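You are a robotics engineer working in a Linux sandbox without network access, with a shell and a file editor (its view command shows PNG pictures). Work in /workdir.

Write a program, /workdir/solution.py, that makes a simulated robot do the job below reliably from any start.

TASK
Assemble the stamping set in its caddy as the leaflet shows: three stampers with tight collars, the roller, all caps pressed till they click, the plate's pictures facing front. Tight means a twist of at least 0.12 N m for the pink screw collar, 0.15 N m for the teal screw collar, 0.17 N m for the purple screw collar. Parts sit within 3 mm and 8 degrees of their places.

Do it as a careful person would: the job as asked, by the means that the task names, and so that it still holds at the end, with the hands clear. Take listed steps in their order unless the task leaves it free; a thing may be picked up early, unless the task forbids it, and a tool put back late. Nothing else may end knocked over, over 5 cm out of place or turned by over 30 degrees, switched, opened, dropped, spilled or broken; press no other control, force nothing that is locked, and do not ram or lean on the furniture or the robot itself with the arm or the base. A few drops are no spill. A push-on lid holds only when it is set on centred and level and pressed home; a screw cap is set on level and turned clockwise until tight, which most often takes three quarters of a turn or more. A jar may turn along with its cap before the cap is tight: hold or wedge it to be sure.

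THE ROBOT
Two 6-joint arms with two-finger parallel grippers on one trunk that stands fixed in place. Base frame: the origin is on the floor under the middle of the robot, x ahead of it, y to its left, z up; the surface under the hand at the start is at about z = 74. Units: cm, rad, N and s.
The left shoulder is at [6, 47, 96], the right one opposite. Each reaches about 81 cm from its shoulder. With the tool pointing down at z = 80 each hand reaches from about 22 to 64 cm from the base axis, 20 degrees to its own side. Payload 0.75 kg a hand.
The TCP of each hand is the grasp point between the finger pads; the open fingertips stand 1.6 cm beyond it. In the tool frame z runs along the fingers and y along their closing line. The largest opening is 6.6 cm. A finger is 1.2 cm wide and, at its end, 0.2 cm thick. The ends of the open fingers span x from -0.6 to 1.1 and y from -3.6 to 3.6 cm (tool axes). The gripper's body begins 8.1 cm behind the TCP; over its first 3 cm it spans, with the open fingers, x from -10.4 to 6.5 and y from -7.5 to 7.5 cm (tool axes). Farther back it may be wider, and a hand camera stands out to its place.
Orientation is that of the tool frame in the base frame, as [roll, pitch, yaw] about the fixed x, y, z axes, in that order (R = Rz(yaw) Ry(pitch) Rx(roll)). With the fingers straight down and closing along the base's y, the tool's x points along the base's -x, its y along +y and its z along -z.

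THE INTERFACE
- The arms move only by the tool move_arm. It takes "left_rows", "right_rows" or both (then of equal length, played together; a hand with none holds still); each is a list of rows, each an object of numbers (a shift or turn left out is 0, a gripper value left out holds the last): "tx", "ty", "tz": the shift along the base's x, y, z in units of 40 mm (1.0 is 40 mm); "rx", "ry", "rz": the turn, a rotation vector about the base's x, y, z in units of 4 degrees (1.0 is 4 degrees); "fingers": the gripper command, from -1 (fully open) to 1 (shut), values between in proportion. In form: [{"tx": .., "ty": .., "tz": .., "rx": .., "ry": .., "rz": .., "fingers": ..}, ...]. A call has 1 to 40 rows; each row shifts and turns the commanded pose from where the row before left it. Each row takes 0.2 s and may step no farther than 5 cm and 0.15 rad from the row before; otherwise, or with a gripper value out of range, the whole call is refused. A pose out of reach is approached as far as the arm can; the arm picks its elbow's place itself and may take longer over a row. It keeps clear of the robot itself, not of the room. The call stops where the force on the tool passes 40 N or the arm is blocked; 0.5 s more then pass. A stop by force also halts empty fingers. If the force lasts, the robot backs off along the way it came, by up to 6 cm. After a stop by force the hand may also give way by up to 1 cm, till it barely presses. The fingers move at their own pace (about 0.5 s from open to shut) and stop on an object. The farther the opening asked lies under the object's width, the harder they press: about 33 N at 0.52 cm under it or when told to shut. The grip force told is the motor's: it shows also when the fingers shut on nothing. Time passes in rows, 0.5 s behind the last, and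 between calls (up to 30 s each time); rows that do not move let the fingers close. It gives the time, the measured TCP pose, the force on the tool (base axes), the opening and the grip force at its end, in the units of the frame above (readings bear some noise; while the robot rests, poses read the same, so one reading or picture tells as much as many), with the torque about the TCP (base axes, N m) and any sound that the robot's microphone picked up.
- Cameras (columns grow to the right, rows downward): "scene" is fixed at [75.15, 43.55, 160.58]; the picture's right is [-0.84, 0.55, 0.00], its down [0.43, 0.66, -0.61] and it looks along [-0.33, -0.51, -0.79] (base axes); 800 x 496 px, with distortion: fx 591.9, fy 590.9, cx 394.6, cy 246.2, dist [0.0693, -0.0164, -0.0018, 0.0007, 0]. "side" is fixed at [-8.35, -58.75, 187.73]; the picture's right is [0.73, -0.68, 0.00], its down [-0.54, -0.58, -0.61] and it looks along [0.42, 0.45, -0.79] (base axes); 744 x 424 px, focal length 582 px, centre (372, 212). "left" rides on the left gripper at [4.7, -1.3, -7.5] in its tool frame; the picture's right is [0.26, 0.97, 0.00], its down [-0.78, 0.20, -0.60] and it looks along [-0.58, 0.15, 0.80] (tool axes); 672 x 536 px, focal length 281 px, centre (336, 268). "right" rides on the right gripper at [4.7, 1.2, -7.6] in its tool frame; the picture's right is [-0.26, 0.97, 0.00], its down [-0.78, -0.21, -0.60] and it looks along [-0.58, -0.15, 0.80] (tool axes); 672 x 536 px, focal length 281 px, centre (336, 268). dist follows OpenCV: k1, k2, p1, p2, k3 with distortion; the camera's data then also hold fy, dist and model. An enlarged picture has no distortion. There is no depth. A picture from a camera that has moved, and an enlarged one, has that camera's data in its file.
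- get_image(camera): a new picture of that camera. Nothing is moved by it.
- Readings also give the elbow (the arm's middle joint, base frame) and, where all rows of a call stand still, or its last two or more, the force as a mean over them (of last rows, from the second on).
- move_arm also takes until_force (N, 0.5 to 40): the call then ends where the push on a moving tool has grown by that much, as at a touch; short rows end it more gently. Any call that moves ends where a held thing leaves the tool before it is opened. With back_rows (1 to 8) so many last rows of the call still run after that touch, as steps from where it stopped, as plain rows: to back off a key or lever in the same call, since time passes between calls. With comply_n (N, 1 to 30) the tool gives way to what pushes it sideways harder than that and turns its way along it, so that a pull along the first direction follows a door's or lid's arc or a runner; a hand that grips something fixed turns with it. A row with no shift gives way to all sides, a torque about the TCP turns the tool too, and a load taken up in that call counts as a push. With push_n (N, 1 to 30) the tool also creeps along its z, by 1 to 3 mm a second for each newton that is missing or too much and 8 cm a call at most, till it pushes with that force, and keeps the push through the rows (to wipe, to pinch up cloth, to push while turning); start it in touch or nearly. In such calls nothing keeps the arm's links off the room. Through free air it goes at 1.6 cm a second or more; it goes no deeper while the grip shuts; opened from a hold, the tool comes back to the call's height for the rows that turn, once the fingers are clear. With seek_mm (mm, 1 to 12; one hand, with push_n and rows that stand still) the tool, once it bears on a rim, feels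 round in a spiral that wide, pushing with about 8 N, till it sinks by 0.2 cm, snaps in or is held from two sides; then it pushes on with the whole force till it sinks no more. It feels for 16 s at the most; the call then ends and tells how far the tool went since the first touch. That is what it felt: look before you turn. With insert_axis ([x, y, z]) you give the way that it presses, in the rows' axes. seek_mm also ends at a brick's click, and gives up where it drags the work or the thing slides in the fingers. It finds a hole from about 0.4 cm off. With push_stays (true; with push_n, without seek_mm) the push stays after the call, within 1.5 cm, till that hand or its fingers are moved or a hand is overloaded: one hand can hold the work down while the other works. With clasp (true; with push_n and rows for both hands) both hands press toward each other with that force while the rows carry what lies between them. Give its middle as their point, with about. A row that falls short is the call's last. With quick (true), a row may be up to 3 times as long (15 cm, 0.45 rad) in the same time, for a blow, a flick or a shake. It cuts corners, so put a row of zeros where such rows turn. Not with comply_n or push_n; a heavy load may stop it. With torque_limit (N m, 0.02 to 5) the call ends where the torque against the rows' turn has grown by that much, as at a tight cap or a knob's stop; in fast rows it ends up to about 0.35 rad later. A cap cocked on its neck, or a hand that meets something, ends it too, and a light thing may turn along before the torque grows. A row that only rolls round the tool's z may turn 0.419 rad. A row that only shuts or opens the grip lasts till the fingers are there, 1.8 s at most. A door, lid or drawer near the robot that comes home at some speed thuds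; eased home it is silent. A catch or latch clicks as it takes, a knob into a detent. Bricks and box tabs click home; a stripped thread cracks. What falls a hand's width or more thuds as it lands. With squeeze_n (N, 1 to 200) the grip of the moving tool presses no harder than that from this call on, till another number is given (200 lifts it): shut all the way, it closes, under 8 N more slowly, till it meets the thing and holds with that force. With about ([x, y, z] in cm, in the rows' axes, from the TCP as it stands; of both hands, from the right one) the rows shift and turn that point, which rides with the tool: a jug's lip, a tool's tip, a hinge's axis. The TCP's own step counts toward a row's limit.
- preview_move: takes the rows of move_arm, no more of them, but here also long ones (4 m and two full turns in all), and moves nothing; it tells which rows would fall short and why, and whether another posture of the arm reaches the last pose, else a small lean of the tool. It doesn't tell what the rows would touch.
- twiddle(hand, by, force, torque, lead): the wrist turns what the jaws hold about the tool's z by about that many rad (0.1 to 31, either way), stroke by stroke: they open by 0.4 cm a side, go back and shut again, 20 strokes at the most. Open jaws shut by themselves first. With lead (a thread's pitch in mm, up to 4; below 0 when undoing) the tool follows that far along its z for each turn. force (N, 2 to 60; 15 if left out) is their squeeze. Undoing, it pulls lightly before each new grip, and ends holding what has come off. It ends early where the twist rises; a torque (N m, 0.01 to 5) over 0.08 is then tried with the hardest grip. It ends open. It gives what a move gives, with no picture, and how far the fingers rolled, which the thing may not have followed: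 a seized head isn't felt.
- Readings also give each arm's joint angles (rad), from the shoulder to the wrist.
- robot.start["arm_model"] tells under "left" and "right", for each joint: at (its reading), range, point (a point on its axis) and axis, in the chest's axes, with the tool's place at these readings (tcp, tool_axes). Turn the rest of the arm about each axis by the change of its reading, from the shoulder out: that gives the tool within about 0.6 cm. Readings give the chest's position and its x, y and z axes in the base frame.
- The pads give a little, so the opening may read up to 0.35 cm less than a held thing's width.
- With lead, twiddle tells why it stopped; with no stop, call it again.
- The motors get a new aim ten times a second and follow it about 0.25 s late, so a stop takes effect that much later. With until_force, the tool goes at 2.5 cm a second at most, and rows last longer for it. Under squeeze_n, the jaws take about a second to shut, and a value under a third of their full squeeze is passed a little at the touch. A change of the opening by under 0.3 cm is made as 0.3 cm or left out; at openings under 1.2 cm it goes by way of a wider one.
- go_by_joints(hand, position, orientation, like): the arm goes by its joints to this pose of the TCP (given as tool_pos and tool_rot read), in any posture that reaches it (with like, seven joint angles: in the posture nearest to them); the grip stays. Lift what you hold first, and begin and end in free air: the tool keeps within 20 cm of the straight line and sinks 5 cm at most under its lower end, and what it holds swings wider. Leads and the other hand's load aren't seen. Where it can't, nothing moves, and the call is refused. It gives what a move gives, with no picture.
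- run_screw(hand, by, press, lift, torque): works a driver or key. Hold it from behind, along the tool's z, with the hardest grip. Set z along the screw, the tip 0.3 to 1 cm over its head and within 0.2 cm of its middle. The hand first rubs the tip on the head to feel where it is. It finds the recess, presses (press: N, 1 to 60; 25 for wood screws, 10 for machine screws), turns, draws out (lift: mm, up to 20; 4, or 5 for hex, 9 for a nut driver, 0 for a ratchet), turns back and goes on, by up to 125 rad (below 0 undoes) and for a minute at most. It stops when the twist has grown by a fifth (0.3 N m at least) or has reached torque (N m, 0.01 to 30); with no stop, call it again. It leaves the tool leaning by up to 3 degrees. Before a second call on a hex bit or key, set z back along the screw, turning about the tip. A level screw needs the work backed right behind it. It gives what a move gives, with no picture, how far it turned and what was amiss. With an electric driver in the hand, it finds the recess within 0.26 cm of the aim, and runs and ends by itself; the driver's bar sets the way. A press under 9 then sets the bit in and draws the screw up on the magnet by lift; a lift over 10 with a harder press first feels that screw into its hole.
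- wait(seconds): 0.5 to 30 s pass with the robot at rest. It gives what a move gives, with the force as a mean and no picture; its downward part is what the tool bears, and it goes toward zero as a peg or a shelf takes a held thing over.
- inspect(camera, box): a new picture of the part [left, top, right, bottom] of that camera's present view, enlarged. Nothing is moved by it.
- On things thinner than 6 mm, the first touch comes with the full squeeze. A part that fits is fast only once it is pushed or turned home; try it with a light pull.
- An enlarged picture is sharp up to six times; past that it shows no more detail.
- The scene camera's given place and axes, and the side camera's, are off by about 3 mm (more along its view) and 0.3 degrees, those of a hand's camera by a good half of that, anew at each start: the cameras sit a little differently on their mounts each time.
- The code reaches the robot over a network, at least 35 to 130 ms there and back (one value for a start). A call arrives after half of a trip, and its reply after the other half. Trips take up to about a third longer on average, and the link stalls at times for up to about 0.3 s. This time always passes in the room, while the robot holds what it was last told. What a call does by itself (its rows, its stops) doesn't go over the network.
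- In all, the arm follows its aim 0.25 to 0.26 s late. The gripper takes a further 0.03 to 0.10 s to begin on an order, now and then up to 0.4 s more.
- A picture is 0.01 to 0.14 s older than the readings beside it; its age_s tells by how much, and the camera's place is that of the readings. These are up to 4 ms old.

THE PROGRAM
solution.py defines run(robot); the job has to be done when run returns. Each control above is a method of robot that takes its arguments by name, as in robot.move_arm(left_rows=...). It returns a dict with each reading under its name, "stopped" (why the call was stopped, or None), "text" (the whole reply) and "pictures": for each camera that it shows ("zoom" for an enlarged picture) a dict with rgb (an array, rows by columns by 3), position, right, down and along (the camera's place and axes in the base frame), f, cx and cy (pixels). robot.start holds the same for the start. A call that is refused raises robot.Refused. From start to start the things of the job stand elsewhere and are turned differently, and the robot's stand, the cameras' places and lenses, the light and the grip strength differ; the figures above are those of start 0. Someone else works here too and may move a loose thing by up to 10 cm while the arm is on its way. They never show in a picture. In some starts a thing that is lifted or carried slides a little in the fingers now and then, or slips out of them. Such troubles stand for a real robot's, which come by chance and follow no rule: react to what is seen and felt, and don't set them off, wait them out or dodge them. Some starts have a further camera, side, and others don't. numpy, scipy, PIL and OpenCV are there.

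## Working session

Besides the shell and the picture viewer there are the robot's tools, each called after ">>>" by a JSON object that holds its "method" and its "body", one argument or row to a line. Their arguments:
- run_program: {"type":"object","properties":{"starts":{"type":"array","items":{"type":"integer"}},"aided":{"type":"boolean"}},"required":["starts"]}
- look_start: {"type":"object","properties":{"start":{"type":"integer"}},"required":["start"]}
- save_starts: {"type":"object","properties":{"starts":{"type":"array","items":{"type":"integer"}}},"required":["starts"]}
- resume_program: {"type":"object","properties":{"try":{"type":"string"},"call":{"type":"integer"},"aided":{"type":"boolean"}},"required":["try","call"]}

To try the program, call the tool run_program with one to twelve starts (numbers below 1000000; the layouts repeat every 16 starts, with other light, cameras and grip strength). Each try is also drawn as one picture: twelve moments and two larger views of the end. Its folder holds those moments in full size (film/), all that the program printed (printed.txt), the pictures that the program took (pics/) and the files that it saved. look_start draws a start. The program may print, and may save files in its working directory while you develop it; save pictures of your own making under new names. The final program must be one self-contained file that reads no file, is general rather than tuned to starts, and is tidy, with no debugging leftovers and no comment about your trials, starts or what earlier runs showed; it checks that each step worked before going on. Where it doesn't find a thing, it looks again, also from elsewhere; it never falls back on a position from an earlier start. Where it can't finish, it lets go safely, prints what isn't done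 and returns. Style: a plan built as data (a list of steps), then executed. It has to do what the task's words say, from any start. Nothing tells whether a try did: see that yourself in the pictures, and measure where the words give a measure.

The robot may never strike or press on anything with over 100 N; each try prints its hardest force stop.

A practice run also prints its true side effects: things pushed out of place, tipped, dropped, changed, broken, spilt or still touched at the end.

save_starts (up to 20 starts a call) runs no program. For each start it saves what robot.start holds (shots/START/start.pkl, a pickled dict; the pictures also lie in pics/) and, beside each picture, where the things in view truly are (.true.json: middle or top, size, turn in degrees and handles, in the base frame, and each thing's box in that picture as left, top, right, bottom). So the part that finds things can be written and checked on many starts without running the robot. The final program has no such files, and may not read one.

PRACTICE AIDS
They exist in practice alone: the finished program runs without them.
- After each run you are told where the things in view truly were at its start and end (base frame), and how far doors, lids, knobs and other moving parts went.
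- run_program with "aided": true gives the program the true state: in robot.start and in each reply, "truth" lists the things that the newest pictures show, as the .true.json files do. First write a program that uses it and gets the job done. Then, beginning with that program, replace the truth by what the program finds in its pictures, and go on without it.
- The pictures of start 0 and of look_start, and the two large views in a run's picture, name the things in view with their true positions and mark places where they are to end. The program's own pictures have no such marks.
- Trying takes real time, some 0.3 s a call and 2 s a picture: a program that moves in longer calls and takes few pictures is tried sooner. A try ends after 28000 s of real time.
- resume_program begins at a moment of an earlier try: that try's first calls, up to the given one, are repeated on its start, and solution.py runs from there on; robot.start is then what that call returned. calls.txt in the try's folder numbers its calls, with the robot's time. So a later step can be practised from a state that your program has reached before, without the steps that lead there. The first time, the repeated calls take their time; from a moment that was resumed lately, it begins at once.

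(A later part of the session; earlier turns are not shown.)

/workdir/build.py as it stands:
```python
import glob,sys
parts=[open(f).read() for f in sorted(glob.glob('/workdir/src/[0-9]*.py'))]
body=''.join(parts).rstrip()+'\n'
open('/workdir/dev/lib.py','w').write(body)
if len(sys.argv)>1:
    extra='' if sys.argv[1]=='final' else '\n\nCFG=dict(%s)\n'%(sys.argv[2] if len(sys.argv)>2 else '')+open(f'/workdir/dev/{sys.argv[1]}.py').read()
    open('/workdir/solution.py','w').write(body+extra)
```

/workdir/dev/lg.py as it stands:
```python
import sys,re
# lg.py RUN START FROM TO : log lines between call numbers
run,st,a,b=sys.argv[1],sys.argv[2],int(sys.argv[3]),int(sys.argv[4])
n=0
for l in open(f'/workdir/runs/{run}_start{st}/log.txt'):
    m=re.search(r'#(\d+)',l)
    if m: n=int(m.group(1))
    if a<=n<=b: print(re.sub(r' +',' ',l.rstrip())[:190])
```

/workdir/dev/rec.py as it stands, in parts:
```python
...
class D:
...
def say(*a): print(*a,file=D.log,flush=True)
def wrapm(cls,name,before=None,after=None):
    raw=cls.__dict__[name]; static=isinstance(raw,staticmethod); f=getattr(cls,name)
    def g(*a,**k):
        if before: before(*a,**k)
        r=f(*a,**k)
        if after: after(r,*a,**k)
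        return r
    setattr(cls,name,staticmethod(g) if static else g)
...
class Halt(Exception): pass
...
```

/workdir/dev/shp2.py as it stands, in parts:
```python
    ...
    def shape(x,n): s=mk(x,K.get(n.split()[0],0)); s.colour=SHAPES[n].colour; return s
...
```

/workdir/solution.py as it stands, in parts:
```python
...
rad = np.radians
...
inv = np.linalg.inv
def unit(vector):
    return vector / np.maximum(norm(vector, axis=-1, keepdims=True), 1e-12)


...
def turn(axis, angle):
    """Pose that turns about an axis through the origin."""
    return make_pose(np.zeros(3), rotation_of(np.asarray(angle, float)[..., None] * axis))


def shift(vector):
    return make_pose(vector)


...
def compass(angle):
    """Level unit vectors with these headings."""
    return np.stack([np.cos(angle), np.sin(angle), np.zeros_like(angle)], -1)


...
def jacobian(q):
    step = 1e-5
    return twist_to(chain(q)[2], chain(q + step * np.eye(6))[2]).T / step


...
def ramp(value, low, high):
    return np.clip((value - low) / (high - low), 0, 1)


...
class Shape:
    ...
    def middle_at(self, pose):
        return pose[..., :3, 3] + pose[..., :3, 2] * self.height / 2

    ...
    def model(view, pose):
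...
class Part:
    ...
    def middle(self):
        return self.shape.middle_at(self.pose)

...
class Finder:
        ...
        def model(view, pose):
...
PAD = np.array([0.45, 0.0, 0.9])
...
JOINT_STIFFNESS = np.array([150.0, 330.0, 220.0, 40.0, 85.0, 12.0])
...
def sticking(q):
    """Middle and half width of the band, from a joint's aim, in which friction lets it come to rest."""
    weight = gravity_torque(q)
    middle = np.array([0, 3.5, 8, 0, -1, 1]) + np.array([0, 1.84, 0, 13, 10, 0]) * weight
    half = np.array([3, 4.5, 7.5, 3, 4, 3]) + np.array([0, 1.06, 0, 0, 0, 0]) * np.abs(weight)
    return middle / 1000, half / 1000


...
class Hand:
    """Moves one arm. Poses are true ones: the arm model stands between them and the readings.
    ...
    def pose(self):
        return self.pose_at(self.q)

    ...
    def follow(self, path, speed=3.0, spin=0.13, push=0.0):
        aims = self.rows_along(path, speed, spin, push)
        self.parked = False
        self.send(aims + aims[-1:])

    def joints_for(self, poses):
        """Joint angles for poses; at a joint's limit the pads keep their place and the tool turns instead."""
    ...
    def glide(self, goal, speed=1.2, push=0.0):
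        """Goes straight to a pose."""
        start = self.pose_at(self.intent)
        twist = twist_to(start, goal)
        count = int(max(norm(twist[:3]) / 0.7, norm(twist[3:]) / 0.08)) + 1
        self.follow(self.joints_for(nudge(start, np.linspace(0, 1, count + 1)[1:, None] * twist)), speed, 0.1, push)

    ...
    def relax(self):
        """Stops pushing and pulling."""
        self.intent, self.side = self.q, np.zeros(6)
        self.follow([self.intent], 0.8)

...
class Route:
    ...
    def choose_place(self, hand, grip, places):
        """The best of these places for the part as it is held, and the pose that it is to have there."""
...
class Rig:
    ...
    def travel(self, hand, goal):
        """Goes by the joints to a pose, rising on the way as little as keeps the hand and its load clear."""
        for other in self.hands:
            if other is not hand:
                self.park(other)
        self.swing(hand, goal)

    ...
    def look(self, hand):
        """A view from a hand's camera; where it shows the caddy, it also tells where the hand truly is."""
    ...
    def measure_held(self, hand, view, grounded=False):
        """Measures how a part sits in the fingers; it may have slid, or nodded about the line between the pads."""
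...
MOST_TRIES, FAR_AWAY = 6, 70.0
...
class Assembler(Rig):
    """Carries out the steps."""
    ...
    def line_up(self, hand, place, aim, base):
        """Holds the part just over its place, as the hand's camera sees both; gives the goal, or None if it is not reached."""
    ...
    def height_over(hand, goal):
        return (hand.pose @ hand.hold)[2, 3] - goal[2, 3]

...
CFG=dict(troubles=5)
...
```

>>> {"method": "run_program", "body": {
  "starts": [38,39,35],
  "aided": true
}}

```text
start 38: the program ran to its end; ended at 2798 s after 1995 calls; force stops 0; side effects: set collar small is still touched; picture: runs/025_start38/film.png
truly, at the start (base frame, cm): pink stamper barrel middle [65.0, 12.3, 76.6], turned 11.0 degrees; small jelly head middle [40.4, 18.3, 76.0], turned 147.0 degrees; teal stamper barrel middle [68.5, 22.0, 75.6], turned 79.0 degrees; medium jelly head middle [42.4, 29.2, 76.0], turned -47.0 degrees; purple stamper barrel middle [51.7, 25.2, 77.4], turned -99.0 degrees; large jelly head middle [49.9, 18.3, 76.0], turned -124.0 degrees; roller handle middle [70.5, -31.9, 75.9], turned -110.0 degrees; refill roll middle [51.7, -29.2, 77.2], turned -90.0 degrees; winter picture plate middle [37.4, -11.5, 77.8], turned -90.0 degrees; pink screw collar middle [59.0, -21.0, 75.6], turned -90.0 degrees; pink dust cap middle [37.3, -29.5, 75.8], turned -90.0 degrees; teal screw collar middle [44.5, -29.5, 75.6], turned -90.0 degrees; teal dust cap middle [37.3, 1.0, 75.8], turned -90.0 degrees; purple screw collar middle [45.1, -19.3, 75.6], turned 13.0 degrees; purple dust cap middle [37.3, 8.8, 75.8], turned -160.0 degrees; yellow end cap middle [51.7, -21.2, 75.4], turned -90.0 degrees
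truly, at the end (base frame, cm): pink stamper barrel middle [51.7, 8.3, 78.2], turned -30.0 degrees; small jelly head middle [51.7, 8.3, 81.2], turned -153.0 degrees; teal stamper barrel middle [51.6, 1.8, 78.2], turned 87.0 degrees; medium jelly head middle [51.6, 1.9, 81.2], turned 142.0 degrees; purple stamper barrel middle [51.5, -5.4, 78.2], turned 147.0 degrees; large jelly head middle [51.6, -5.4, 81.2], turned -59.0 degrees; roller handle middle [70.5, -31.9, 75.9], turned -110.0 degrees; refill roll middle [51.7, -29.2, 77.2], turned -90.0 degrees; winter picture plate middle [37.6, -11.5, 77.8], turned -90.0 degrees; pink screw collar middle [59.3, -20.6, 75.7], turned -69.0 degrees; pink dust cap middle [37.3, -29.5, 75.8], turned -90.0 degrees; teal screw collar middle [51.6, 1.8, 80.8], turned 37.0 degrees; teal dust cap middle [37.3, 1.0, 75.8], turned -90.0 degrees; purple screw collar middle [51.5, -5.4, 80.8], turned 167.0 degrees; purple dust cap middle [37.3, 8.8, 75.8], turned -160.0 degrees; yellow end cap middle [51.7, -21.2, 75.4], turned -90.0 degrees
put the purple barrel: the purple barrel does not go in
put the purple barrel: the purple barrel does not go in
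put the purple collar: the purple collar does not go in
put the pink collar: the pink collar does not go in
not parked right
done 10 of 23 calls 1995 real 1777 ['0#370 the purple barrel does not go in', '0#562 the purple barrel does not go in', '6#1027 the purple collar does not go in', '10#1575 the pink collar does not go in', '10#1995 the pink collar does not go in']

start 39: the program ran to its end; ended at 1600 s after 1124 calls; force stops 0; side effects: set collar medium is still touched; picture: runs/025_start39/film.png
truly, at the start (base frame, cm): pink stamper barrel middle [51.6, 8.8, 77.4], turned -75.0 degrees; small jelly head middle [34.7, 19.0, 76.0], turned 67.0 degrees; teal stamper barrel middle [58.0, -15.6, 77.4], turned 19.0 degrees; medium jelly head middle [41.1, 11.1, 76.0], turned -145.0 degrees; purple stamper barrel middle [44.4, 19.3, 77.4], turned -10.0 degrees; large jelly head middle [29.7, 6.2, 76.0], turned -3.0 degrees; roller handle middle [62.0, -41.5, 79.8], turned -87.0 degrees; refill roll middle [45.4, -39.2, 77.2], turned 111.0 degrees; winter picture plate middle [32.4, -21.5, 77.8], turned -90.0 degrees; pink screw collar middle [54.0, -31.0, 75.6], turned -90.0 degrees; pink dust cap middle [32.3, -39.5, 75.8], turned -90.0 degrees; teal screw collar middle [39.5, -39.5, 75.6], turned -90.0 degrees; teal dust cap middle [34.0, -8.3, 75.8], turned -157.0 degrees; purple screw collar middle [37.8, -29.3, 75.6], turned 103.0 degrees; purple dust cap middle [32.7, 0.0, 75.8], turned -90.0 degrees; yellow end cap middle [46.7, -31.2, 75.4], turned -90.0 degrees
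truly, at the end (base frame, cm): pink stamper barrel middle [46.6, -1.7, 78.2], turned -150.0 degrees; small jelly head middle [46.7, -1.7, 81.2], turned 164.0 degrees; teal stamper barrel middle [46.6, -8.1, 78.2], turned 150.0 degrees; medium jelly head middle [46.6, -8.1, 81.2], turned -110.0 degrees; purple stamper barrel middle [46.6, -15.3, 78.2], turned 30.0 degrees; large jelly head middle [46.7, -15.2, 81.2], turned -168.0 degrees; roller handle middle [62.0, -41.5, 79.8], turned -87.0 degrees; refill roll middle [45.4, -39.2, 77.2], turned 111.0 degrees; winter picture plate middle [32.5, -21.5, 77.8], turned -90.0 degrees; pink screw collar middle [54.0, -31.0, 75.6], turned -90.0 degrees; pink dust cap middle [32.3, -39.5, 75.8], turned -90.0 degrees; teal screw collar middle [39.4, -39.4, 75.6], turned -130.0 degrees; teal dust cap middle [34.0, -8.3, 75.8], turned -157.0 degrees; purple screw collar middle [38.2, -29.2, 75.6], turned -63.0 degrees; purple dust cap middle [32.7, 0.0, 75.8], turned -90.0 degrees; yellow end cap middle [46.7, -31.2, 75.4], turned -90.0 degrees
put the purple barrel: the purple barrel does not go in
put the pink jelly: the pink jelly is not where it was
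put the pink jelly: the pink jelly looks different each time
put the purple collar: the purple collar does not go in
not parked right
done 6 of 23 calls 1124 real 1045 ['0#328 the purple barrel does not go in', '5#651 the pink jelly is not where it was', '5#705 the pink jelly looks different each time', '6#935 the purple collar does not go in', '8#1124 the teal collar does not go in']

start 35: the program ran to its end; ended at 1272 s after 982 calls; force stops 0; side effects: set barrel medium is still touched; picture: runs/025_start35/film.png
truly, at the start (base frame, cm): pink stamper barrel middle [62.1, 22.0, 77.4], turned -79.0 degrees; small jelly head middle [47.8, 10.1, 76.0], turned 8.0 degrees; teal stamper barrel middle [55.6, 24.1, 77.4], turned 148.0 degrees; medium jelly head middle [44.3, 5.3, 76.0], turned 128.0 degrees; purple stamper barrel middle [35.5, 20.4, 77.4], turned 30.0 degrees; large jelly head middle [35.3, 13.6, 76.0], turned -4.0 degrees; roller handle middle [67.0, -34.7, 79.8], turned 60.0 degrees; refill roll middle [51.9, -33.0, 77.2], turned 138.0 degrees; winter picture plate middle [37.4, -16.5, 77.8], turned -90.0 degrees; pink screw collar middle [59.0, -26.0, 75.6], turned -90.0 degrees; pink dust cap middle [37.5, -32.7, 75.8], turned -93.0 degrees; teal screw collar middle [44.5, -34.5, 75.6], turned -90.0 degrees; teal dust cap middle [37.0, -1.2, 75.8], turned 89.0 degrees; purple screw collar middle [44.5, -26.2, 75.6], turned -90.0 degrees; purple dust cap middle [37.7, 5.0, 75.8], turned -90.0 degrees; yellow end cap middle [51.7, -26.2, 75.4], turned -90.0 degrees
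truly, at the end (base frame, cm): pink stamper barrel middle [62.2, 21.9, 77.4], turned -79.0 degrees; small jelly head middle [47.8, 10.1, 76.0], turned 8.0 degrees; teal stamper barrel middle [56.2, 24.2, 77.4], turned 146.0 degrees; medium jelly head middle [44.3, 5.3, 76.0], turned 128.0 degrees; purple stamper barrel middle [35.8, 20.5, 77.4], turned 148.0 degrees; large jelly head middle [35.3, 13.6, 76.0], turned -4.0 degrees; roller handle middle [67.0, -34.7, 79.8], turned 60.0 degrees; refill roll middle [51.9, -33.0, 77.2], turned 138.0 degrees; winter picture plate middle [37.5, -16.5, 77.8], turned -90.0 degrees; pink screw collar middle [59.0, -26.0, 75.6], turned -90.0 degrees; pink dust cap middle [37.5, -32.7, 75.8], turned -93.0 degrees; teal screw collar middle [44.5, -34.5, 75.6], turned -90.0 degrees; teal dust cap middle [37.0, -1.2, 75.8], turned 89.0 degrees; purple screw collar middle [44.5, -26.2, 75.6], turned -90.0 degrees; purple dust cap middle [37.7, 5.0, 75.8], turned -90.0 degrees; yellow end cap middle [51.7, -26.2, 75.4], turned -90.0 degrees
put the purple barrel: the purple barrel does not go in
put the teal barrel: the teal barrel does not go in
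put the pink barrel: the pink barrel does not go in
put the purple barrel: the purple barrel does not go in
not parked left
done 0 of 23 calls 982 real 792 ['0#222 the purple barrel does not go in', '1#428 the teal barrel does not go in', '2#615 the pink barrel does not go in', '0#815 the purple barrel does not go in', '1#982 the teal barrel does not go in']
```

```bash
cd /workdir/runs; grep -hE "STEP|lower|NOT LINED" 025_start35/log.txt | head -40 | sed 's/  */ /g' | cut -c1-170
```

```text
STEP 0 put purple barrel #61 t69
 #87 lower from [-0.05 0.03 1.91] [ 0. 0. -0.4] true [-0.05 0.13 1.8 ]
 #91 lowered 1.25 [ 0.09 -0.09 1.25] F [-4.3 7. 4.3] lags -21 -14 -0 25
 #108 lower from [ 0.01 -0.03 2.17] [-0.1 -0. -0.3] true [-0.06 0.02 2.1 ]
 #112 lowered 1.59 [ 0.25 -0.18 1.59] F [-0.1 -1.2 3. ] lags 6 8 23 61
 #129 lower from [0.06 0.02 2.23] [ 0.2 -0.1 -0.2] true [-0.04 0.05 2.1 ]
 #133 lowered 1.37 [0.08 0.01 1.37] F [-5.2 5.9 4. ] lags -13 11 14 33
 #159 lower from [-0.03 -0.09 2.11] [0.1 0.1 0. ] true [-0.04 0.01 2. ]
 #163 lowered 1.34 [-0.05 -0.14 1.34] F [-8.9 12. 6.2] lags -14 -2 12 33
 #185 lower from [-0.01 0.04 1.93] [0.1 0.3 0.2] true [-0.06 0.15 1.8 ]
 #190 lowered 1.30 [0.12 0.02 1.3 ] F [-6.8 8.2 7.9] lags -0 -6 5 30 54
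 #203 lower from [ 0. -0.04 1.88] [-0.3 0.2 -1.2] true [-0.06 0.09 1.7 ]
 #206 lowered 1.47 [0.12 0.09 1.47] F [-7.3 11.8 6.4] lags -22 2 24
 #220 lower from [-0.18 0.18 0.29] [0.3 0.5 0. ] true [-0.03 0.51 0.03]
 #222 lowered 0.16 [0.14 0.18 0.16] F [-2.9 4.6 9.8] lags 1 23
STEP 1 put teal barrel #243 t325
 #293 lower from [ 0.06 -0.02 2.03] [-0.1 -0.1 -0.2] true [-0.03 0.03 2. ]
 #298 lowered 1.24 [ 0.22 -0.19 1.24] F [ 5.6 -7. 7.3] lags 12 16 11 26 48
 #324 lower from [ 0.04 -0.06 2.15] [-0.2 -0.2 -0.1] true [-0.04 0.02 2.1 ]
 #328 lowered 1.29 [ 0.07 -0.04 1.29] F [-2.6 1.2 6.4] lags -5 4 7 28
 #341 lower from [ 0.02 -0.03 2.07] [-0.2 -0.1 -0.3] true [-0.02 0.05 2. ]
 #345 lowered 1.26 [ 0.13 -0.02 1.26] F [-1.9 2.4 5.1] lags -18 -4 9 27
 #360 lower from [0.02 0.01 2.1 ] [ 0.1 -0. -0.3] true [-0.02 0.01 2. ]
 #365 lowered 1.31 [ 0.1 -0.2 1.31] F [ 1.5 -3.1 7. ] lags 8 11 17 34 55
 #387 lower from [ 0.01 -0.02 2.01] [ 0.2 -0.3 0.1] true [-0.04 0.05 1.9 ]
 #391 lowered 1.22 [0.12 0.12 1.22] F [-1.2 0. 6.9] lags -36 -17 0 22
 #408 lower from [-0.02 -0.01 2. ] [ 0.2 0.1 -0.1] true [-0.05 -0. 1.9 ]
 #414 lowered 1.39 [ 0.16 -0.16 1.39] F [-5.4 4.9 9.7] lags 10 20 21 41 65 90
 #426 lower from [ 0.07 -0.07 0.35] [-0.3 0.1 0.1] true [ 0.14 -0.05 0.3 ]
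 #428 lowered 0.13 [ 0.15 -0.07 0.13] F [-0.4 -0.3 6.4] lags -0 24
STEP 2 put pink barrel #449 t592
 #481 lower from [ 0.02 -0.01 1.91] [-0.1 -0.1 0. ] true [0. 0.15 1.9 ]
 #486 lowered 1.07 [ 0.07 -0.09 1.07] F [-10.8 9.6 6.5] lags 9 13 -17 8 32
 #512 lower from [-0.08 0.03 1.86] [ 0.5 0.4 -0.7] true [-0.17 0.02 2. ]
 #518 lowered 0.45 [-0.07 0.03 0.45] F [-2.1 2.4 2.7] lags -19 -42 -43 -38 -15 -4
 #533 lower from [-0.04 0.05 1.96] [ 0.1 0.1 -0.7] true [-0.13 0.23 2.1 ]
 #539 lowered 0.99 [ 0.11 -0.16 0.99] F [-3.5 1.9 5.5] lags 19 2 1 11 28 50
 #552 lower from [ 0.02 -0.05 2.06] [-0.2 0.2 -0.6] true [-0.03 0.07 2.2 ]
 #558 lowered 0.97 [-0. -0.16 0.97] F [-0.7 0.4 6.9] lags -14 -8 -4 2 24 47
 #574 lower from [-0.01 -0.09 1.97] [-1. -0.5 -0.2] true [-0.08 0.03 2. ]
```

```bash
cd /workdir/runs; grep -hE "STEP|lowered|NOT LINED" 025_start39/log.txt | sed 's/  */ /g; s/ F \[[^]]*\]//' | cut -c1-120 | head -70
```

```text
STEP 0 put purple barrel #55 t64
 #90 lowered 1.55 [ 0.26 -0.16 1.55] lags -11 -4 30
 #108 lowered 1.61 [ 0.08 -0.12 1.61] lags -1 10 36
 #122 lowered -0.04 [ 0.19 0.08 -0.04] lags 25 19 33
 #154 lowered 0.05 [ 0.12 -0.11 0.05] lags 14 16 40
 #199 lowered 1.64 [ 0.17 -0.14 1.64] lags -5 19 37
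 #227 lowered 1.48 [ 0.1 -0.07 1.48] lags 8 17 26 49
 #241 lowered 1.68 [ 0.17 -0.12 1.68] lags 32 25 45
 #266 lowered 1.50 [ 0.15 -0.24 1.5 ] lags 17 20 26 52 74
 #296 lowered 1.25 [0.28 0.04 1.25] lags -20 -7 4 26
 #313 lowered 1.39 [0.09 0. 1.39] lags -9 2 9 38
 #328 lowered 0.22 [0.13 0.07 0.22] lags 10 34 57
STEP 1 put teal barrel #349 t479
 #389 lowered -0.01 [-0.05 0.19 -0.01] lags -18 -0 1 7 4 4 7 6 27 50
STEP 2 put pink barrel #394 t561
 #466 lowered 0.03 [ 0.12 -0.1 0.03] lags 1 -4 -1 0 -7 -6 -2 3 27
STEP 0 put purple barrel #471 t686
 #500 lowered 0.09 [0.05 0.07 0.09] lags -6 17 42
 #542 lowered 0.05 [0.02 0.15 0.05] lags -3 2 -4 -11 -7 -5 5 10 31
STEP 3 put purple jelly #547 t791
 #588 lowered 0.01 [ 0. -0.02 0.01] lags -0 1 -3 5 -4 -2 -1 6 19
STEP 4 put teal jelly #593 t871
 #640 lowered 0.11 [0.1 0. 0.11] lags 11 12 -3 -1 12 6 4 12 26
STEP 5 put pink jelly #645 t948
STEP 5 put pink jelly #670 t978
STEP 5 put pink jelly #724 t1056
 #768 lowered 0.09 [ 0.09 -0.05 0.09] lags 2 -7 -3 -6 -5 -9 -3 8
STEP 6 put purple collar #773 t1140
 #811 lowered 1.02 [-0.03 -0.02 1.02] lags -6 -16 -9 1
 #829 lowered 0.72 [-0.07 0.04 0.72] lags 5 5 -7 -6 0 3 16
 #856 lowered 0.72 [-0.02 0.06 0.72] lags 15 5 -6 -7 -2 9 21
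 #874 lowered 0.78 [-0.09 0.07 0.78] lags 2 -3 -2 -2 3 14 23
 #892 lowered 0.79 [-0.02 0.06 0.79] lags 3 1 2 -3 0 12 23
 #918 lowered 0.60 [0.02 0.08 0.6 ] lags -7 -9 -12 -1 1 -3 7 22 34
 #935 lowered -0.05 [ 0.22 0.2 -0.05] lags 17 15 13 18 32
STEP 8 put teal collar #956 t1368
 #1002 lowered 0.63 [-0.01 -0.03 0.63] lags -9 1 -4 4 5 2 13 25
 #1018 lowered 0.88 [-0.01 -0.06 0.88] lags -7 -18 -15 -10 2
 #1037 lowered 0.73 [-0.1 -0.02 0.73] lags -25 -34 -25 -25 -12
 #1072 lowered 0.81 [-0.11 -0.03 0.81] lags 3 -10 -16 -2 5 11
 #1090 lowered 0.46 [-0.21 -0.09 0.46] lags -20 -10 -15 -1 -38 -23 -10
 #1108 lowered 0.69 [-0.02 0.02 0.69] lags -11 2 -4 -20 -10 -0 13
 #1124 lowered -0.06 [-0.11 -0.04 -0.06] lags -2 -4 4 14
```

```bash
cd /workdir/runs; for s in 39 38; do awk '/^STEP/{p=($0 ~ /put .* collar/)} p' 025_start$s/log.txt | grep -E "STEP|lower" | sed 's/  */ /g; s/ F \[[^]]*\]//; s/lower from//' | awk '/true/{sub(/.*true/,"true"); printf "%s",$0; next}{print}' | cut -c1-130; done
```

```text
STEP 6 put purple collar #773 t1140
true [-0.01 0.05 1.45] #811 lowered 1.02 [-0.03 -0.02 1.02] lags -6 -16 -9 1
true [-0.01 0.01 1.55] #829 lowered 0.72 [-0.07 0.04 0.72] lags 5 5 -7 -6 0 3 16
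true [ 0.43 -0.34 1.45] #856 lowered 0.72 [-0.02 0.06 0.72] lags 15 5 -6 -7 -2 9 21
true [ 0.33 -0.31 1.45] #874 lowered 0.78 [-0.09 0.07 0.78] lags 2 -3 -2 -2 3 14 23
true [ 0.35 -0.25 1.45] #892 lowered 0.79 [-0.02 0.06 0.79] lags 3 1 2 -3 0 12 23
true [ 0.35 -0.29 1.45] #918 lowered 0.60 [0.02 0.08 0.6 ] lags -7 -9 -12 -1 1 -3 7 22 34
true [0.18 0.06 0.52] #935 lowered -0.05 [ 0.22 0.2 -0.05] lags 17 15 13 18 32
STEP 8 put teal collar #956 t1368
true [-0.04 -0.02 1.65] #1002 lowered 0.63 [-0.01 -0.03 0.63] lags -9 1 -4 4 5 2 13 25
true [ 0.02 -0.05 1.65] #1018 lowered 0.88 [-0.01 -0.06 0.88] lags -7 -18 -15 -10 2
true [ 0.02 -0.11 1.55] #1037 lowered 0.73 [-0.1 -0.02 0.73] lags -25 -34 -25 -25 -12
true [-0.25 0.27 1.45] #1072 lowered 0.81 [-0.11 -0.03 0.81] lags 3 -10 -16 -2 5 11
true [ 0.05 -0.13 1.55] #1090 lowered 0.46 [-0.21 -0.09 0.46] lags -20 -10 -15 -1 -38 -23 -10
true [0.06 0.02 1.75] #1108 lowered 0.69 [-0.02 0.02 0.69] lags -11 2 -4 -20 -10 -0 13
true [-0.03 0.15 0.57] #1124 lowered -0.06 [-0.11 -0.04 -0.06] lags -2 -4 4 14
STEP 6 put purple collar #837 t1138
true [ 0.06 -0.03 1.55] #894 lowered 0.48 [0.07 0. 0.48] lags -7 -5 -5 -14 -9 -0 2 9
true [-0.07 -0.09 1.55] #912 lowered 0.72 [-0.06 0.03 0.72] lags -11 -9 -3 -11 -8 3 18
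true [-0.02 -0.06 1.65] #935 lowered 0.73 [0.16 0.18 0.73] lags 8 18 10 6 11 17 23 33
true [-0.07 -0.06 1.65] #967 lowered 0.85 [-0.02 0.08 0.85] lags -3 -0 -17 -6 1 14
true [-0.02 0.01 1.45] #985 lowered 0.73 [-0.02 0.15 0.73] lags 1 4 0 -15 -5 6 18
true [-0. -0.05 1.45] #1012 lowered 0.56 [0.12 0.19 0.56] lags -1 -2 7 11 -4 9 16 20 33 45
true [ 0.01 -0.1 0.43] #1027 lowered 0.13 [-0.11 0.07 0.13] lags -2 7 16
STEP 8 put teal collar #1048 t1394
true [-0.03 -0.04 1.35] #1092 lowered 1.54 [-0.02 0.08 1.54] lags 6
true [ 0.07 -0.14 1.65] #1117 lowered 0.79 [0.03 0.09 0.79] lags 1 11 5 16 16 14 28 35
true [ 0.06 -0.13 1.35] #1149 lowered 0.83 [0.03 0.1 0.83] lags -11 7 4 -13 2 15
true [-0.02 -0.14 1.45] #1173 lowered 0.85 [0.07 0.09 0.85] lags -20 -3 -5 -2 1 16 28
true [-0.04 -0.03 1.45] #1194 lowered 0.15 [-0.14 0.04 0.15] lags -26 -15 -13 -25 -19 -13 -29 -16 -9 5
STEP 10 put pink collar #1348 t1838
true [ 0.14 -0.04 1.45] #1399 lowered 0.71 [0.02 0.05 0.71] lags -19 -15 -10 -19 -14 1
true [ 0.13 -0.08 1.45] #1437 lowered 0.88 [-0.02 0.1 0.88] lags -4 -4 9 5 6 18 33
true [ 0.03 -0.12 1.55] #1463 lowered 1.08 [-0.06 0.06 1.08] lags -19 -22 -9 8
true [ 0.02 -0. 1.15] #1502 lowered 1.05 [-0.14 0.07 1.05] lags -18 -22 -8 5
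true [ 0.14 -0.19 1.35] #1531 lowered 1.10 [ 0.05 -0.14 1.1 ] lags -35 -21 -5
true [ 0.08 -0.1 1.45] #1561 lowered 0.85 [-0.05 0.06 0.85] lags -29 -15 -13 -8 2 15
true [ 0.11 -0.02 0.5 ] #1575 lowered 0.36 [0.14 0.27 0.36] lags 12 26
STEP 6 put purple collar #1596 t2206
true [ 0.08 -0.05 1.55] #1658 lowered 0.15 [0.01 0.12 0.15] lags 11 5 8 8 12 14 5 12 15 11 21 35
STEP 10 put pink collar #1797 t2513
true [ 0.09 -0.04 1.45] #1835 lowered 1.57 [-0.01 0.05 1.57] lags 19 27
true [0.15 0. 1.45] #1875 lowered 1.15 [0.04 0.15 1.15] lags 17 -2 1 16 30
true [ 0.04 -0.07 1.35] #1894 lowered 0.45 [-0.12 -0.09 0.45] lags 1 5 -20 -54 -35 -24
true [ 0.09 -0.2 1.55] #1913 lowered 1.09 [0.07 0.04 1.09] lags -36 -32 -18 9
true [ 0.03 -0.12 1.65] #1936 lowered 1.06 [0.03 0.19 1.06] lags 1 17 -3 10 21 35
true [ 0.11 -0.01 1.65] #1978 lowered 0.92 [0.01 0.11 0.92] lags -3 7 7 4 15 28 37
true [ 0.1 -0.05 0.63] #1995 lowered 0.01 [0.13 0.15 0.01] lags 15 18 22 29 36
```

```bash
cd /workdir/runs; for s in 32 35 36 37 39 40 41 42 43 46; do awk -v s=$s '/^STEP/{if(o~/False/)print s,st,o; st=$2" "$4" "$5;o=""} /lowered/{o=o" "$3} /STOP/{o=o" (seek/stop)"} /=> truth/{o=o" OK"} /TROUBLE/{o=o" TROUBLE"} END{if(o~/False/)print s,st,o}' 024_start$s/log.txt; done | cut -c1-170; awk '/^STEP 5/{p=1} /^STEP 6/{p=0} p' 025_start39/log.txt | grep -vE "land|held|stray|lower" | cut -c1-150 | head -40
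```

```text
32 1 teal barrel  False True TROUBLE
32 10 pink collar  False False False (seek/stop) TROUBLE
32 18 handle #1347  False False (seek/stop) OK
35 4 teal jelly  False False False False False TROUBLE
35 6 purple collar  False False True TROUBLE
35 10 pink collar  False True OK
36 22 plate #1231  False True OK
37 10 pink collar  False False TROUBLE
37 10 pink collar  False False False (seek/stop) TROUBLE
39 0 purple barrel  True False False TROUBLE
39 4 teal jelly  False False (seek/stop) OK
39 8 teal collar  False True TROUBLE
40 0 purple barrel  False True OK
40 8 teal collar  False OK
40 16 pink cap  False True OK
40 18 handle #1691  False False OK
40 22 plate #1838  False True OK
41 4 teal jelly  False False False True OK
41 5 pink jelly  False False False False True TROUBLE
41 22 plate #1423  False False (seek/stop) OK
42 2 pink barrel  False True OK
42 4 teal jelly  False True OK
42 10 pink collar  False True OK
43 10 pink collar  False True OK
STEP 5 put pink jelly #645 t948
  grasp left tilt 6 az 180 camz -0.1 q [-1.08  0.68  1.61 -0.02  0.92  2.25] h1.8 skew -28 rise 3.0 66 11.2s
   #651 look left: not registered
 TROUBLE #651 the pink jelly is not where it was
  #670 <genexpr> purple jelly s0.77 sup0.89 moved [-0.06  0.1   0.02]  err [-0.08  0.11  0.07] tilt 1/0
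  #670 <genexpr> purple jelly s0.72 sup0.82 moved [-0.06  0.08  0.01]  err [-0.08  0.1   0.06] tilt 1/0
  #670 <genexpr> purple jelly s0.73 sup0.82 moved [-0.06  0.1   0.01]  err [-0.08  0.12  0.06] tilt 1/0
  #670 <genexpr> teal jelly s0.68 sup0.87 moved [0.02 0.07 0.  ]  err [-0.09  0.08  0.05] tilt 1/0
  #670 <genexpr> teal jelly s0.66 sup0.84 moved [0.01 0.07 0.  ]  err [-0.1   0.09  0.05] tilt 1/0
  #670 <genexpr> teal jelly s0.63 sup0.78 moved [ 0.02  0.06 -0.  ]  err [-0.09  0.07  0.05] tilt 1/0
  #670 <genexpr> pink barrel s0.85 sup0.94 moved [-0.02  0.02  0.02]  err [-0.08  0.08  0.02] tilt 2/0 dyaw 0
  #670 <genexpr> pink barrel s0.86 sup0.93 moved [-0.03  0.03  0.02]  err [-0.08  0.08  0.02] tilt 2/0 dyaw 0
  #670 <genexpr> pink barrel s0.85 sup0.94 moved [-0.01  0.03  0.02]  err [-0.07  0.09  0.02] tilt 2/0 dyaw 0
 #670 survey 5s caddy [ 48.25 -12.11  77.2 ] leaflet [65.32 -6.63]
    pink jelly [33.24 20.54 74.77] s0.59 az 125  err [-1.2   1.65 -1.23] tilt 109/0
STEP 5 put pink jelly #670 t978
  grasp left tilt 2 az 95 camz -0.0 q [-0.8   0.5   1.97  0.13  0.7  -2.37] h1.6 skew -30 rise 3.0 66 11.2s
   #676 look left: not registered
  #676 locate s0.90 [34.54 18.97 76.08]  err [0.09 0.08 0.08] tilt 1/0
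  grasp left tilt 23 az 91 camz -0.4 q [-0.93  0.69  1.59  0.36  1.21 -2.54] h1.8  rise 2.3 66 0.5s
   #682 look left: not registered
  #682 locate s0.64 [34.25 20.28 74.53]  err [-0.2   1.38 -1.47] tilt 109/0
  grasp left tilt 4 az -75 camz 0.1 q [-0.76  0.49  2.    0.03  0.6  -2.38] h1.6  rise 3.0 66 0.1s
   #688 look left: not registered
  #688 locate s0.77 [34.53 18.99 76.09]  err [0.08 0.1  0.09] tilt 1/0
  grasp left tilt 23 az 89 camz -0.4 q [-0.93  0.68  1.6   0.37  1.2  -2.49] h1.8  rise 2.3 66 0.6s
   #694 look left: not registered
  #694 locate s0.63 [34.55 18.99 76.03]  err [0.1  0.1  0.03] tilt 2/0
  grasp left tilt 24 az 91 camz -0.4 q [-0.93  0.69  1.58  0.37  1.22 -2.5 ] h1.8  rise 2.3 66 0.5s
   #698 look left: not registered
  #698 locate s0.62 [34.39 20.16 74.85]  err [-0.06  1.26 -1.15] tilt 105/0
  grasp left tilt 45 az -83 camz 0.7 q [-0.44  0.55  2.31 -1.71  0.68 -0.29] h1.6  rise 3.0 66 0.1s
   #705 look left: not registered
  #705 locate s0.80 [34.57 18.94 75.94]  err [ 0.12  0.04 -0.06] tilt 0/0
 TROUBLE #705 the pink jelly looks different each time
  #724 <genexpr> purple jelly s0.76 sup0.88 moved [-0.06  0.1   0.02]  err [-0.08  0.11  0.07] tilt 1/0
  #724 <genexpr> purple jelly s0.70 sup0.81 moved [-0.06  0.09  0.01]  err [-0.08  0.1   0.06] tilt 1/0
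  #724 <genexpr> purple jelly s0.73 sup0.83 moved [-0.06  0.1   0.01]  err [-0.08  0.11  0.06] tilt 1/0
  #724 <genexpr> teal jelly s0.68 sup0.87 moved [0.02 0.07 0.  ]  err [-0.09  0.08  0.05] tilt 1/0
  #724 <genexpr> teal jelly s0.64 sup0.81 moved [0.01 0.07 0.  ]  err [-0.1   0.09  0.05] tilt 1/0
```

```bash
cd /workdir/dev; f(){ python lg.py 024 $1 $2 $3 | grep -vE "genexpr|land " | sed 's/  */ /g' | cut -c1-135; echo; }; f 32 111 150 | head -14; f 39 133 200 | head -22; f 41 351 470 | grep -vE "line_up" | head -34
```

```text
 #111 held s0.68 sup0.66 w3.24 foot [3.5 0.12 3.39] err [-0.1 0. 0.16] tilt 0/1 dyaw -1
 #120 held s0.66 sup0.64 w3.24 foot [3.49 0.12 3.39] err [-0.05 0.06 0.15] tilt 0/2 dyaw -2
 #120 lower from [-0.05 0.07 1.95] [0.1 0.2 0.2]
 #124 lowered True [0.33 0.05 0.22] F [-0.5 -1.9 8.4]
 #129 check_seated teal barrel s0.73 sup0.81 moved [0.36 0.07 0.17] err [0.28 0.07 0.06] tilt 3/5 dyaw 1
 TROUBLE #129 the teal barrel does not sit right
 #148 survey 12s caddy [53.63 -1.07 77.2 ] leaflet [70.93 -7.94]
 pink jelly [37.68 32.04 74.87] s0.63 az -100 err [-0.05 -0.79 -0.03] tilt 105/99
 teal barrel [51.89 2.79 78.46] s0.65 az -16 err [-0.04 -0.04 0.16] tilt 7/5 dyaw 3
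 teal jelly [35.55 5.56 75.59] s0.83 az 111 err [ 0.22 -0.77 -0.41] tilt 0/0
STEP 0 put purple barrel #148 t215
 grasp left tilt 37 az 35 camz -0.6 q [-1.01 0.51 1.95 0.84 0.91 -2.21] h4.4 rise 2.3 1 0.3s

 #133 held s0.56 sup0.48 w4.07 foot [ 3.98 -0.08 3.51] err [-0.01 -0.01 0.19] tilt 0/0 dyaw -1
 #133 lower from [-0.02 -0.02 1.99] [-0.3 0.1 0.3]
 #136 lowered False [ 0.3 -0.57 1.47] F [ 1.6 -1.8 11.3]
 #137 held s0.63 sup0.58 w4.07 foot [4.09 0.03 3.53] err [ 0.24 -0.28 0.07] tilt 2/5 dyaw 0
 #140 held s0.55 sup0.48 w4.07 foot [4.08 0.01 3.55] err [ 0.23 -0.32 0.06] tilt 0/3 dyaw 1
 #145 held s0.54 sup0.43 w4.07 foot [4.09 0.01 3.53] err [ 0.22 -0.24 0.07] tilt 0/3 dyaw 0
 #145 lower from [0.01 0.05 1.97] [-0.2 0.1 -0. ]
 #148 lowered False [ 0.25 -0.34 1.3 ] F [-4.9 5.7 10.8]
 #149 held s0.57 sup0.47 w4.07 foot [3.97 0.01 3.6 ] err [ 0.25 -0.42 0.17] tilt 3/6 dyaw 1
 restate True left [0. 0. 0. 0. 0. 0.] -> [ 0. 1. -3. 23. 1. -28.]
 #157 check_seated purple barrel s0.53 sup0.54 moved [ 0.26 -0.19 0.36] err [ 0.22 -0.24 0.15] tilt 5/6 dyaw 1
 TROUBLE #157 the purple barrel does not sit right
 #178 survey 22s caddy [ 48.25 -12.1 77.2 ] leaflet [65.29 -6.67]
 pink jelly [27.55 7.59 74.92] s0.65 az -150 err [ -6.9 -11.31 -1.08] tilt 101/0
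 teal jelly [40.68 11.22 75.96] s0.67 az -53 err [-0.17 0.23 -0.04] tilt 0/0
 purple barrel [ 46.21 -15.35 78.53] s0.62 az -179 err [0.07 0.06 0.13] tilt 9/6 dyaw 1
 purple jelly [29.66 5.78 75.99] s0.53 az -148 err [ 0.21 -0.32 -0.01] tilt 178/0
STEP 1 put teal barrel #178 t275
 grasp right tilt 23 az -27 camz -0.4 q [ 0.68 0.97 0.94 -0.44 1.06 1.34] h4.4 rise 2.3 1 0.2s
 #184 look right: not registered
 #184 locate s0.90 [ 57.93 -15.64 77.46] err [0.19 0.06 0.06] tilt 1/0 dyaw 1
 grasp right tilt 22 az -24 camz -0.4 q [ 0.67 0.96 0.93 -0.41 1.05 1.27] h4.4 rise 2.3 1 0.2s
 #351 held s0.76 sup0.91 w1.82 foot [0.64 0.01 2.3 ] err [-0.06 0.01 0.2 ] tilt 0/1
 #351 lower from [-0.05 0.02 1.14] [-0.2 0.2 -0.1]
 #354 lowered False [ 0.17 -0.12 0.42] F [ 2.2 -3. 13.3]
 #355 held s0.71 sup0.89 w1.82 foot [ 0.63 -0. 2.31] err [-0.05 0.06 0.1 ] tilt 0/2
 #358 held s0.83 sup0.84 w1.82 foot [ 0.66 -0.01 2.31] err [-0.08 -0.01 0.15] tilt 1/2
 #367 held s0.84 sup0.88 w1.82 foot [ 0.68 -0. 2.31] err [-0.07 0.05 0.14] tilt 1/1
 #367 lower from [-0.03 -0.05 1.27] [-0. 0.6 0.1]
 #370 lowered False [ 0.12 -0.11 0.42] F [-3.3 4.1 11.8]
 #371 held s0.75 sup0.85 w1.82 foot [0.69 0.01 2.31] err [-0.14 0.02 0.09] tilt 0/1
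 #377 held s0.72 sup0.58 w1.82 foot [ 0.65 -0.01 2.27] err [-0.24 0.04 0.21] tilt 0/21
 #380 held s0.78 sup0.70 w1.82 foot [ 0.85 -0. 2.25] err [-0.2 0.09 0.21] tilt 11/21
 #387 held s0.61 sup0.81 w1.82 foot [0.86 0.03 2.2 ] err [-0.22 0.09 0.23] tilt 1/10
 #390 held s0.58 sup0.78 w1.82 foot [0.87 0.04 2.18] err [-0.29 0.1 0.26] tilt 1/10
 #390 lower from [0.02 0.02 1.18] [0.1 0.5 0.1]
 #393 lowered False [ 0.3 -0.1 0.56] F [ 1.7 -2.7 13.8]
 #394 held s0.61 sup0.91 w1.82 foot [0.89 0.08 2.24] err [-0.03 0.09 0.16] tilt 9/8
 #400 held s0.51 sup0.77 w1.82 foot [0.98 0.04 2.05] err [-0.12 0.11 0.17] tilt 1/7
 #405 held s0.59 sup0.78 w1.82 foot [0.99 0.03 2.04] err [-0.17 0.15 0.14] tilt 0/8
 #405 lower from [-0.04 -0.03 1.28] [ 0.1 0.2 -0. ]
 #408 lowered False [ 0.21 -0.12 0.56] F [-0.2 -1.7 13. ]
 #409 held s0.57 sup0.72 w1.82 foot [0.98 0.03 2.04] err [-0.09 0.17 0.16] tilt 1/7
 place rest [ 29.78 -10.45 75. ] up [ 0.01 -0.01 1. ] v100.0 left tilt 37 az -100 camz -0.6 q [-1.05 0.91 1.26 -0.8 0.57 1.24]
 #421 held s0.71 sup0.83 w1.82 foot [1.09 0.04 1.96] err [ 0.03 -0.04 0.15] tilt 8/14
 #423 lower from [ 0.1 -0.01 0.49] [ 0.1 0. -0.2]
 #424 lowered True [ 0.09 -0.08 0.09] F [-3.4 6.4 4.3]
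 TROUBLE #424 the pink jelly does not go in
 restate True left [ 0. -15. 28. 4. -16. 0.] -> [ -1. -2. 5. 2. -13. -1.]
```

```bash
cd /workdir/dev; cat > exp_body.py <<'E'

# ---- insertion experiments (practice only)
class Regrasp(Exception): pass
def aims_sharp(self, path, push):
    corners = np.array([self.intent, *path])
    fine = np.concatenate([np.linspace(a, b, int(np.abs(b - a).max() / 0.01) + 3)[1:] for a, b in zip(corners, corners[1:])])
    sides = []
    for step in np.diff(fine, axis=0, prepend=corners[:1]):
        self.side = np.clip(self.side + step / D.ramp, -1, 1); sides.append(self.side)
    self.intent = fine[-1]; middle, half = sticking(fine)
    aims = fine - middle + np.array(sides) * half - self.trim
    return aims - np.array([jacobian(q)[2] for q in fine]) * push / 100 / JOINT_STIFFNESS if push else aims
D.ramp=0.003; Hand.aims_along=aims_sharp
TOUCH={'barrel':1.6,'collar':0.85,'handle':2.0,'jelly':0.8}
def s_plain(A,h,goal,touch,end):
    h.glide(shift(end*Z)@goal@inv(h.hold),0.3)
def s_helix(r,pitch):
    def f(A,h,goal,touch,end):
        tool=goal@inv(h.hold); top=touch+.25; hs=np.arange(top,end,-pitch/12); ang=(top-hs)/pitch*2*np.pi
        rr=r*ramp(ang,0,3)*ramp(ang,ang[-1],ang[-1]-3)
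        D.ramp=.0007; h.follow(h.joints_for(shift(rr[:,None]*compass(ang)+hs[:,None]*Z)@tool),0.35); D.ramp=.003
    return f
def s_twist(deg,late=False):
    def f(A,h,goal,touch,end):
        hs=np.linspace(touch+.25,end,13); ang=rad(np.linspace(0,deg,13))
        if late: hs=np.r_[np.linspace(touch+.25,end+.1,5),np.linspace(end+.1,end,8)]; ang=rad(np.r_[[0]*5,np.linspace(0,deg,9)[1:]])
        h.follow(h.joints_for(shift(hs[:,None]*Z)@goal@turn(Z,-ang)@inv(h.hold)),0.3,0.04)
    return f
def s_rock(deg):
    def f(A,h,goal,touch,end):
        hs=np.linspace(touch+.25,end,33); ang=rad(deg)*np.sin(np.linspace(0,8*np.pi,33))
        h.follow(h.joints_for(shift(hs[:,None]*Z)@goal@turn(Z,-ang)@inv(h.hold)),0.3,0.03)
    return f
def s_push(F):
    def f(A,h,goal,touch,end):
        tool=goal@inv(h.hold); h.glide(shift((touch-.25)*Z)@tool,0.3)
        for k in range(2):
            h.glide(shift((min(A.height_over(h,goal),touch)-.1)*Z)@tool,0.3,push=F)
        if A.height_over(h,goal)<touch-.35: h.glide(shift(end*Z)@tool,0.3)
    return f
STRAT={'plain':s_plain,'helix':s_helix(.14,.14),'twist':s_twist(35),'late':s_twist(35,True),'rock':s_rock(3),'push':s_push(5)}
_set_down=Assembler.set_down
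def exp_set_down(A,route,step,grasp,places):
    hand,part=grasp.hand,route.part; kind=part.shape.kind; todo=D.todo.get(kind)
    if not todo or len(places)==1: return _set_down(A,route,step,grasp,places)
    while todo:
        place,goal=route.choose_place(hand,grasp.grip,places)
        if place is None or not place.is_seat: return _set_down(A,route,step,grasp,places)
        name,along,across=todo.pop(0); tool=goal@inv(hand.hold)
        A.travel(hand,shift((place.entry+2)*Z)@tool)
        u=unit((tool[:3,:3]@(PAD-hand.model.mount[:3,3]))*[1,1,0]); v=np.cross(Z,u)
        g=A.line_up(hand,place,shift(along*u+across*v)@goal,None)
        if g is None: continue
        def tru(n,p):
            t=D.tr[n]; d=np.array(t['centre'])+D.off-p; return '%.1f %.1f %.1f t%d'%(d@u,d@v,d[2],t['tilt'])
        mid=part.shape.middle_at(goal); t0=tru(part.name,mid); touch=TOUCH[kind]; end=touch-D.cfg.get('over',.55)
        STRAT[name](A,hand,g,touch,end)
        hgt=A.height_over(hand,g); d=(hand.pose@hand.hold)[:3,3]-g[:3,3]; A.look(hand); t=D.tr[part.name]; t1=tru(part.name,mid); th=t['centre'][2]-mid[2]; tl=t['tilt']
        b=' base t%d'%D.tr[step.base]['tilt'] if step.base else ''
        hand.relax(); hand.glide(shift((place.entry+1.5-hgt)*Z)@hand.pose,0.6); hand.bumped=True; A.measure_held(hand,A.look(hand))
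        nod=D.tr[part.name]['tilt']; under=' '.join('%s %.1f t%d'%(p.shape.kind,D.tr[p.name]['centre'][2]-p.middle[2],D.tr[p.name]['tilt']) for p in place.stack if abs(D.tr[p.name]['centre'][2]-p.middle[2])>.15 or D.tr[p.name]['tilt']>1)
        say('TRIAL',part.name,name,'%.2f %.2f'%(along,across),'lag %.2f truelag %.2f tilt %d'%(hgt-end,th-end,tl),'| from',t0,'to',t1,'defl %.2f %.2f'%(d@u,d@v),b,'after t%d'%nod,under,'#%d'%D.n)
        if under and any(abs(D.tr[p.name]['centre'][2]-p.middle[2])>.35 or D.tr[p.name]['tilt']>3 for p in place.stack): raise Halt()
        if nod>3: return _set_down(A,route,step,grasp,places[-1:])
    if kind=='collar': _set_down(A,route,step,grasp,places[-1:]); raise Halt()
    return _set_down(A,route,step,grasp,places[-1:])
Assembler.set_down=exp_set_down
def old_lower(A,hand,goal,patience):
    tool=goal@inv(hand.hold); top=A.height_over(hand,goal)
    for height in np.r_[np.arange(top-0.9,0.25,-0.8),-0.1]:
        hand.glide(shift(height*Z)@tool,0.3)
        if A.height_over(hand,goal)-height>.45: break
    return A.height_over(hand,goal)
Assembler.lower=old_lower; wrapm(Assembler,'lower',on_lower,lowered)
AIMS=((0,0,0),(-.12,0,0),(.1,0,0),(-.05,.12,0),(-.05,-.12,0)); MOST_TRIES=30
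_run=run
def run(robot):
    seed=int(abs(robot.start['left_tool_pos'][0]*1000+robot.start['right_tool_pos'][1]*7000+np.asarray(robot.start['pictures']['scene']['rgb']).sum()%997)); rng=np.random.default_rng(seed)
    c=seed%3; CFG['skip']=[i for i in range(23) if i not in(c,3+c,6+2*c)]; D.todo={}
    for kind,(names,offs) in CFG['plan'].items():
        t=[(n,a,b) for n in names for a,b in offs]; D.todo[kind]=[t[i] for i in rng.permutation(len(t))]
    _run(robot)
E
cat rec.py exp_body.py > exp.py; cd ..; python build.py exp "troubles=12,plan=dict(barrel=(['plain','helix','rock','push'],[(-.15,0),(0,0),(.15,0),(-.05,.13)]),collar=(['plain','helix','twist','late','push'],[(-.2,0),(0,0),(.2,0),(0,.17)]))"; python -c "import ast;ast.parse(open('/workdir/solution.py').read())"
```

```text
(no output)
```

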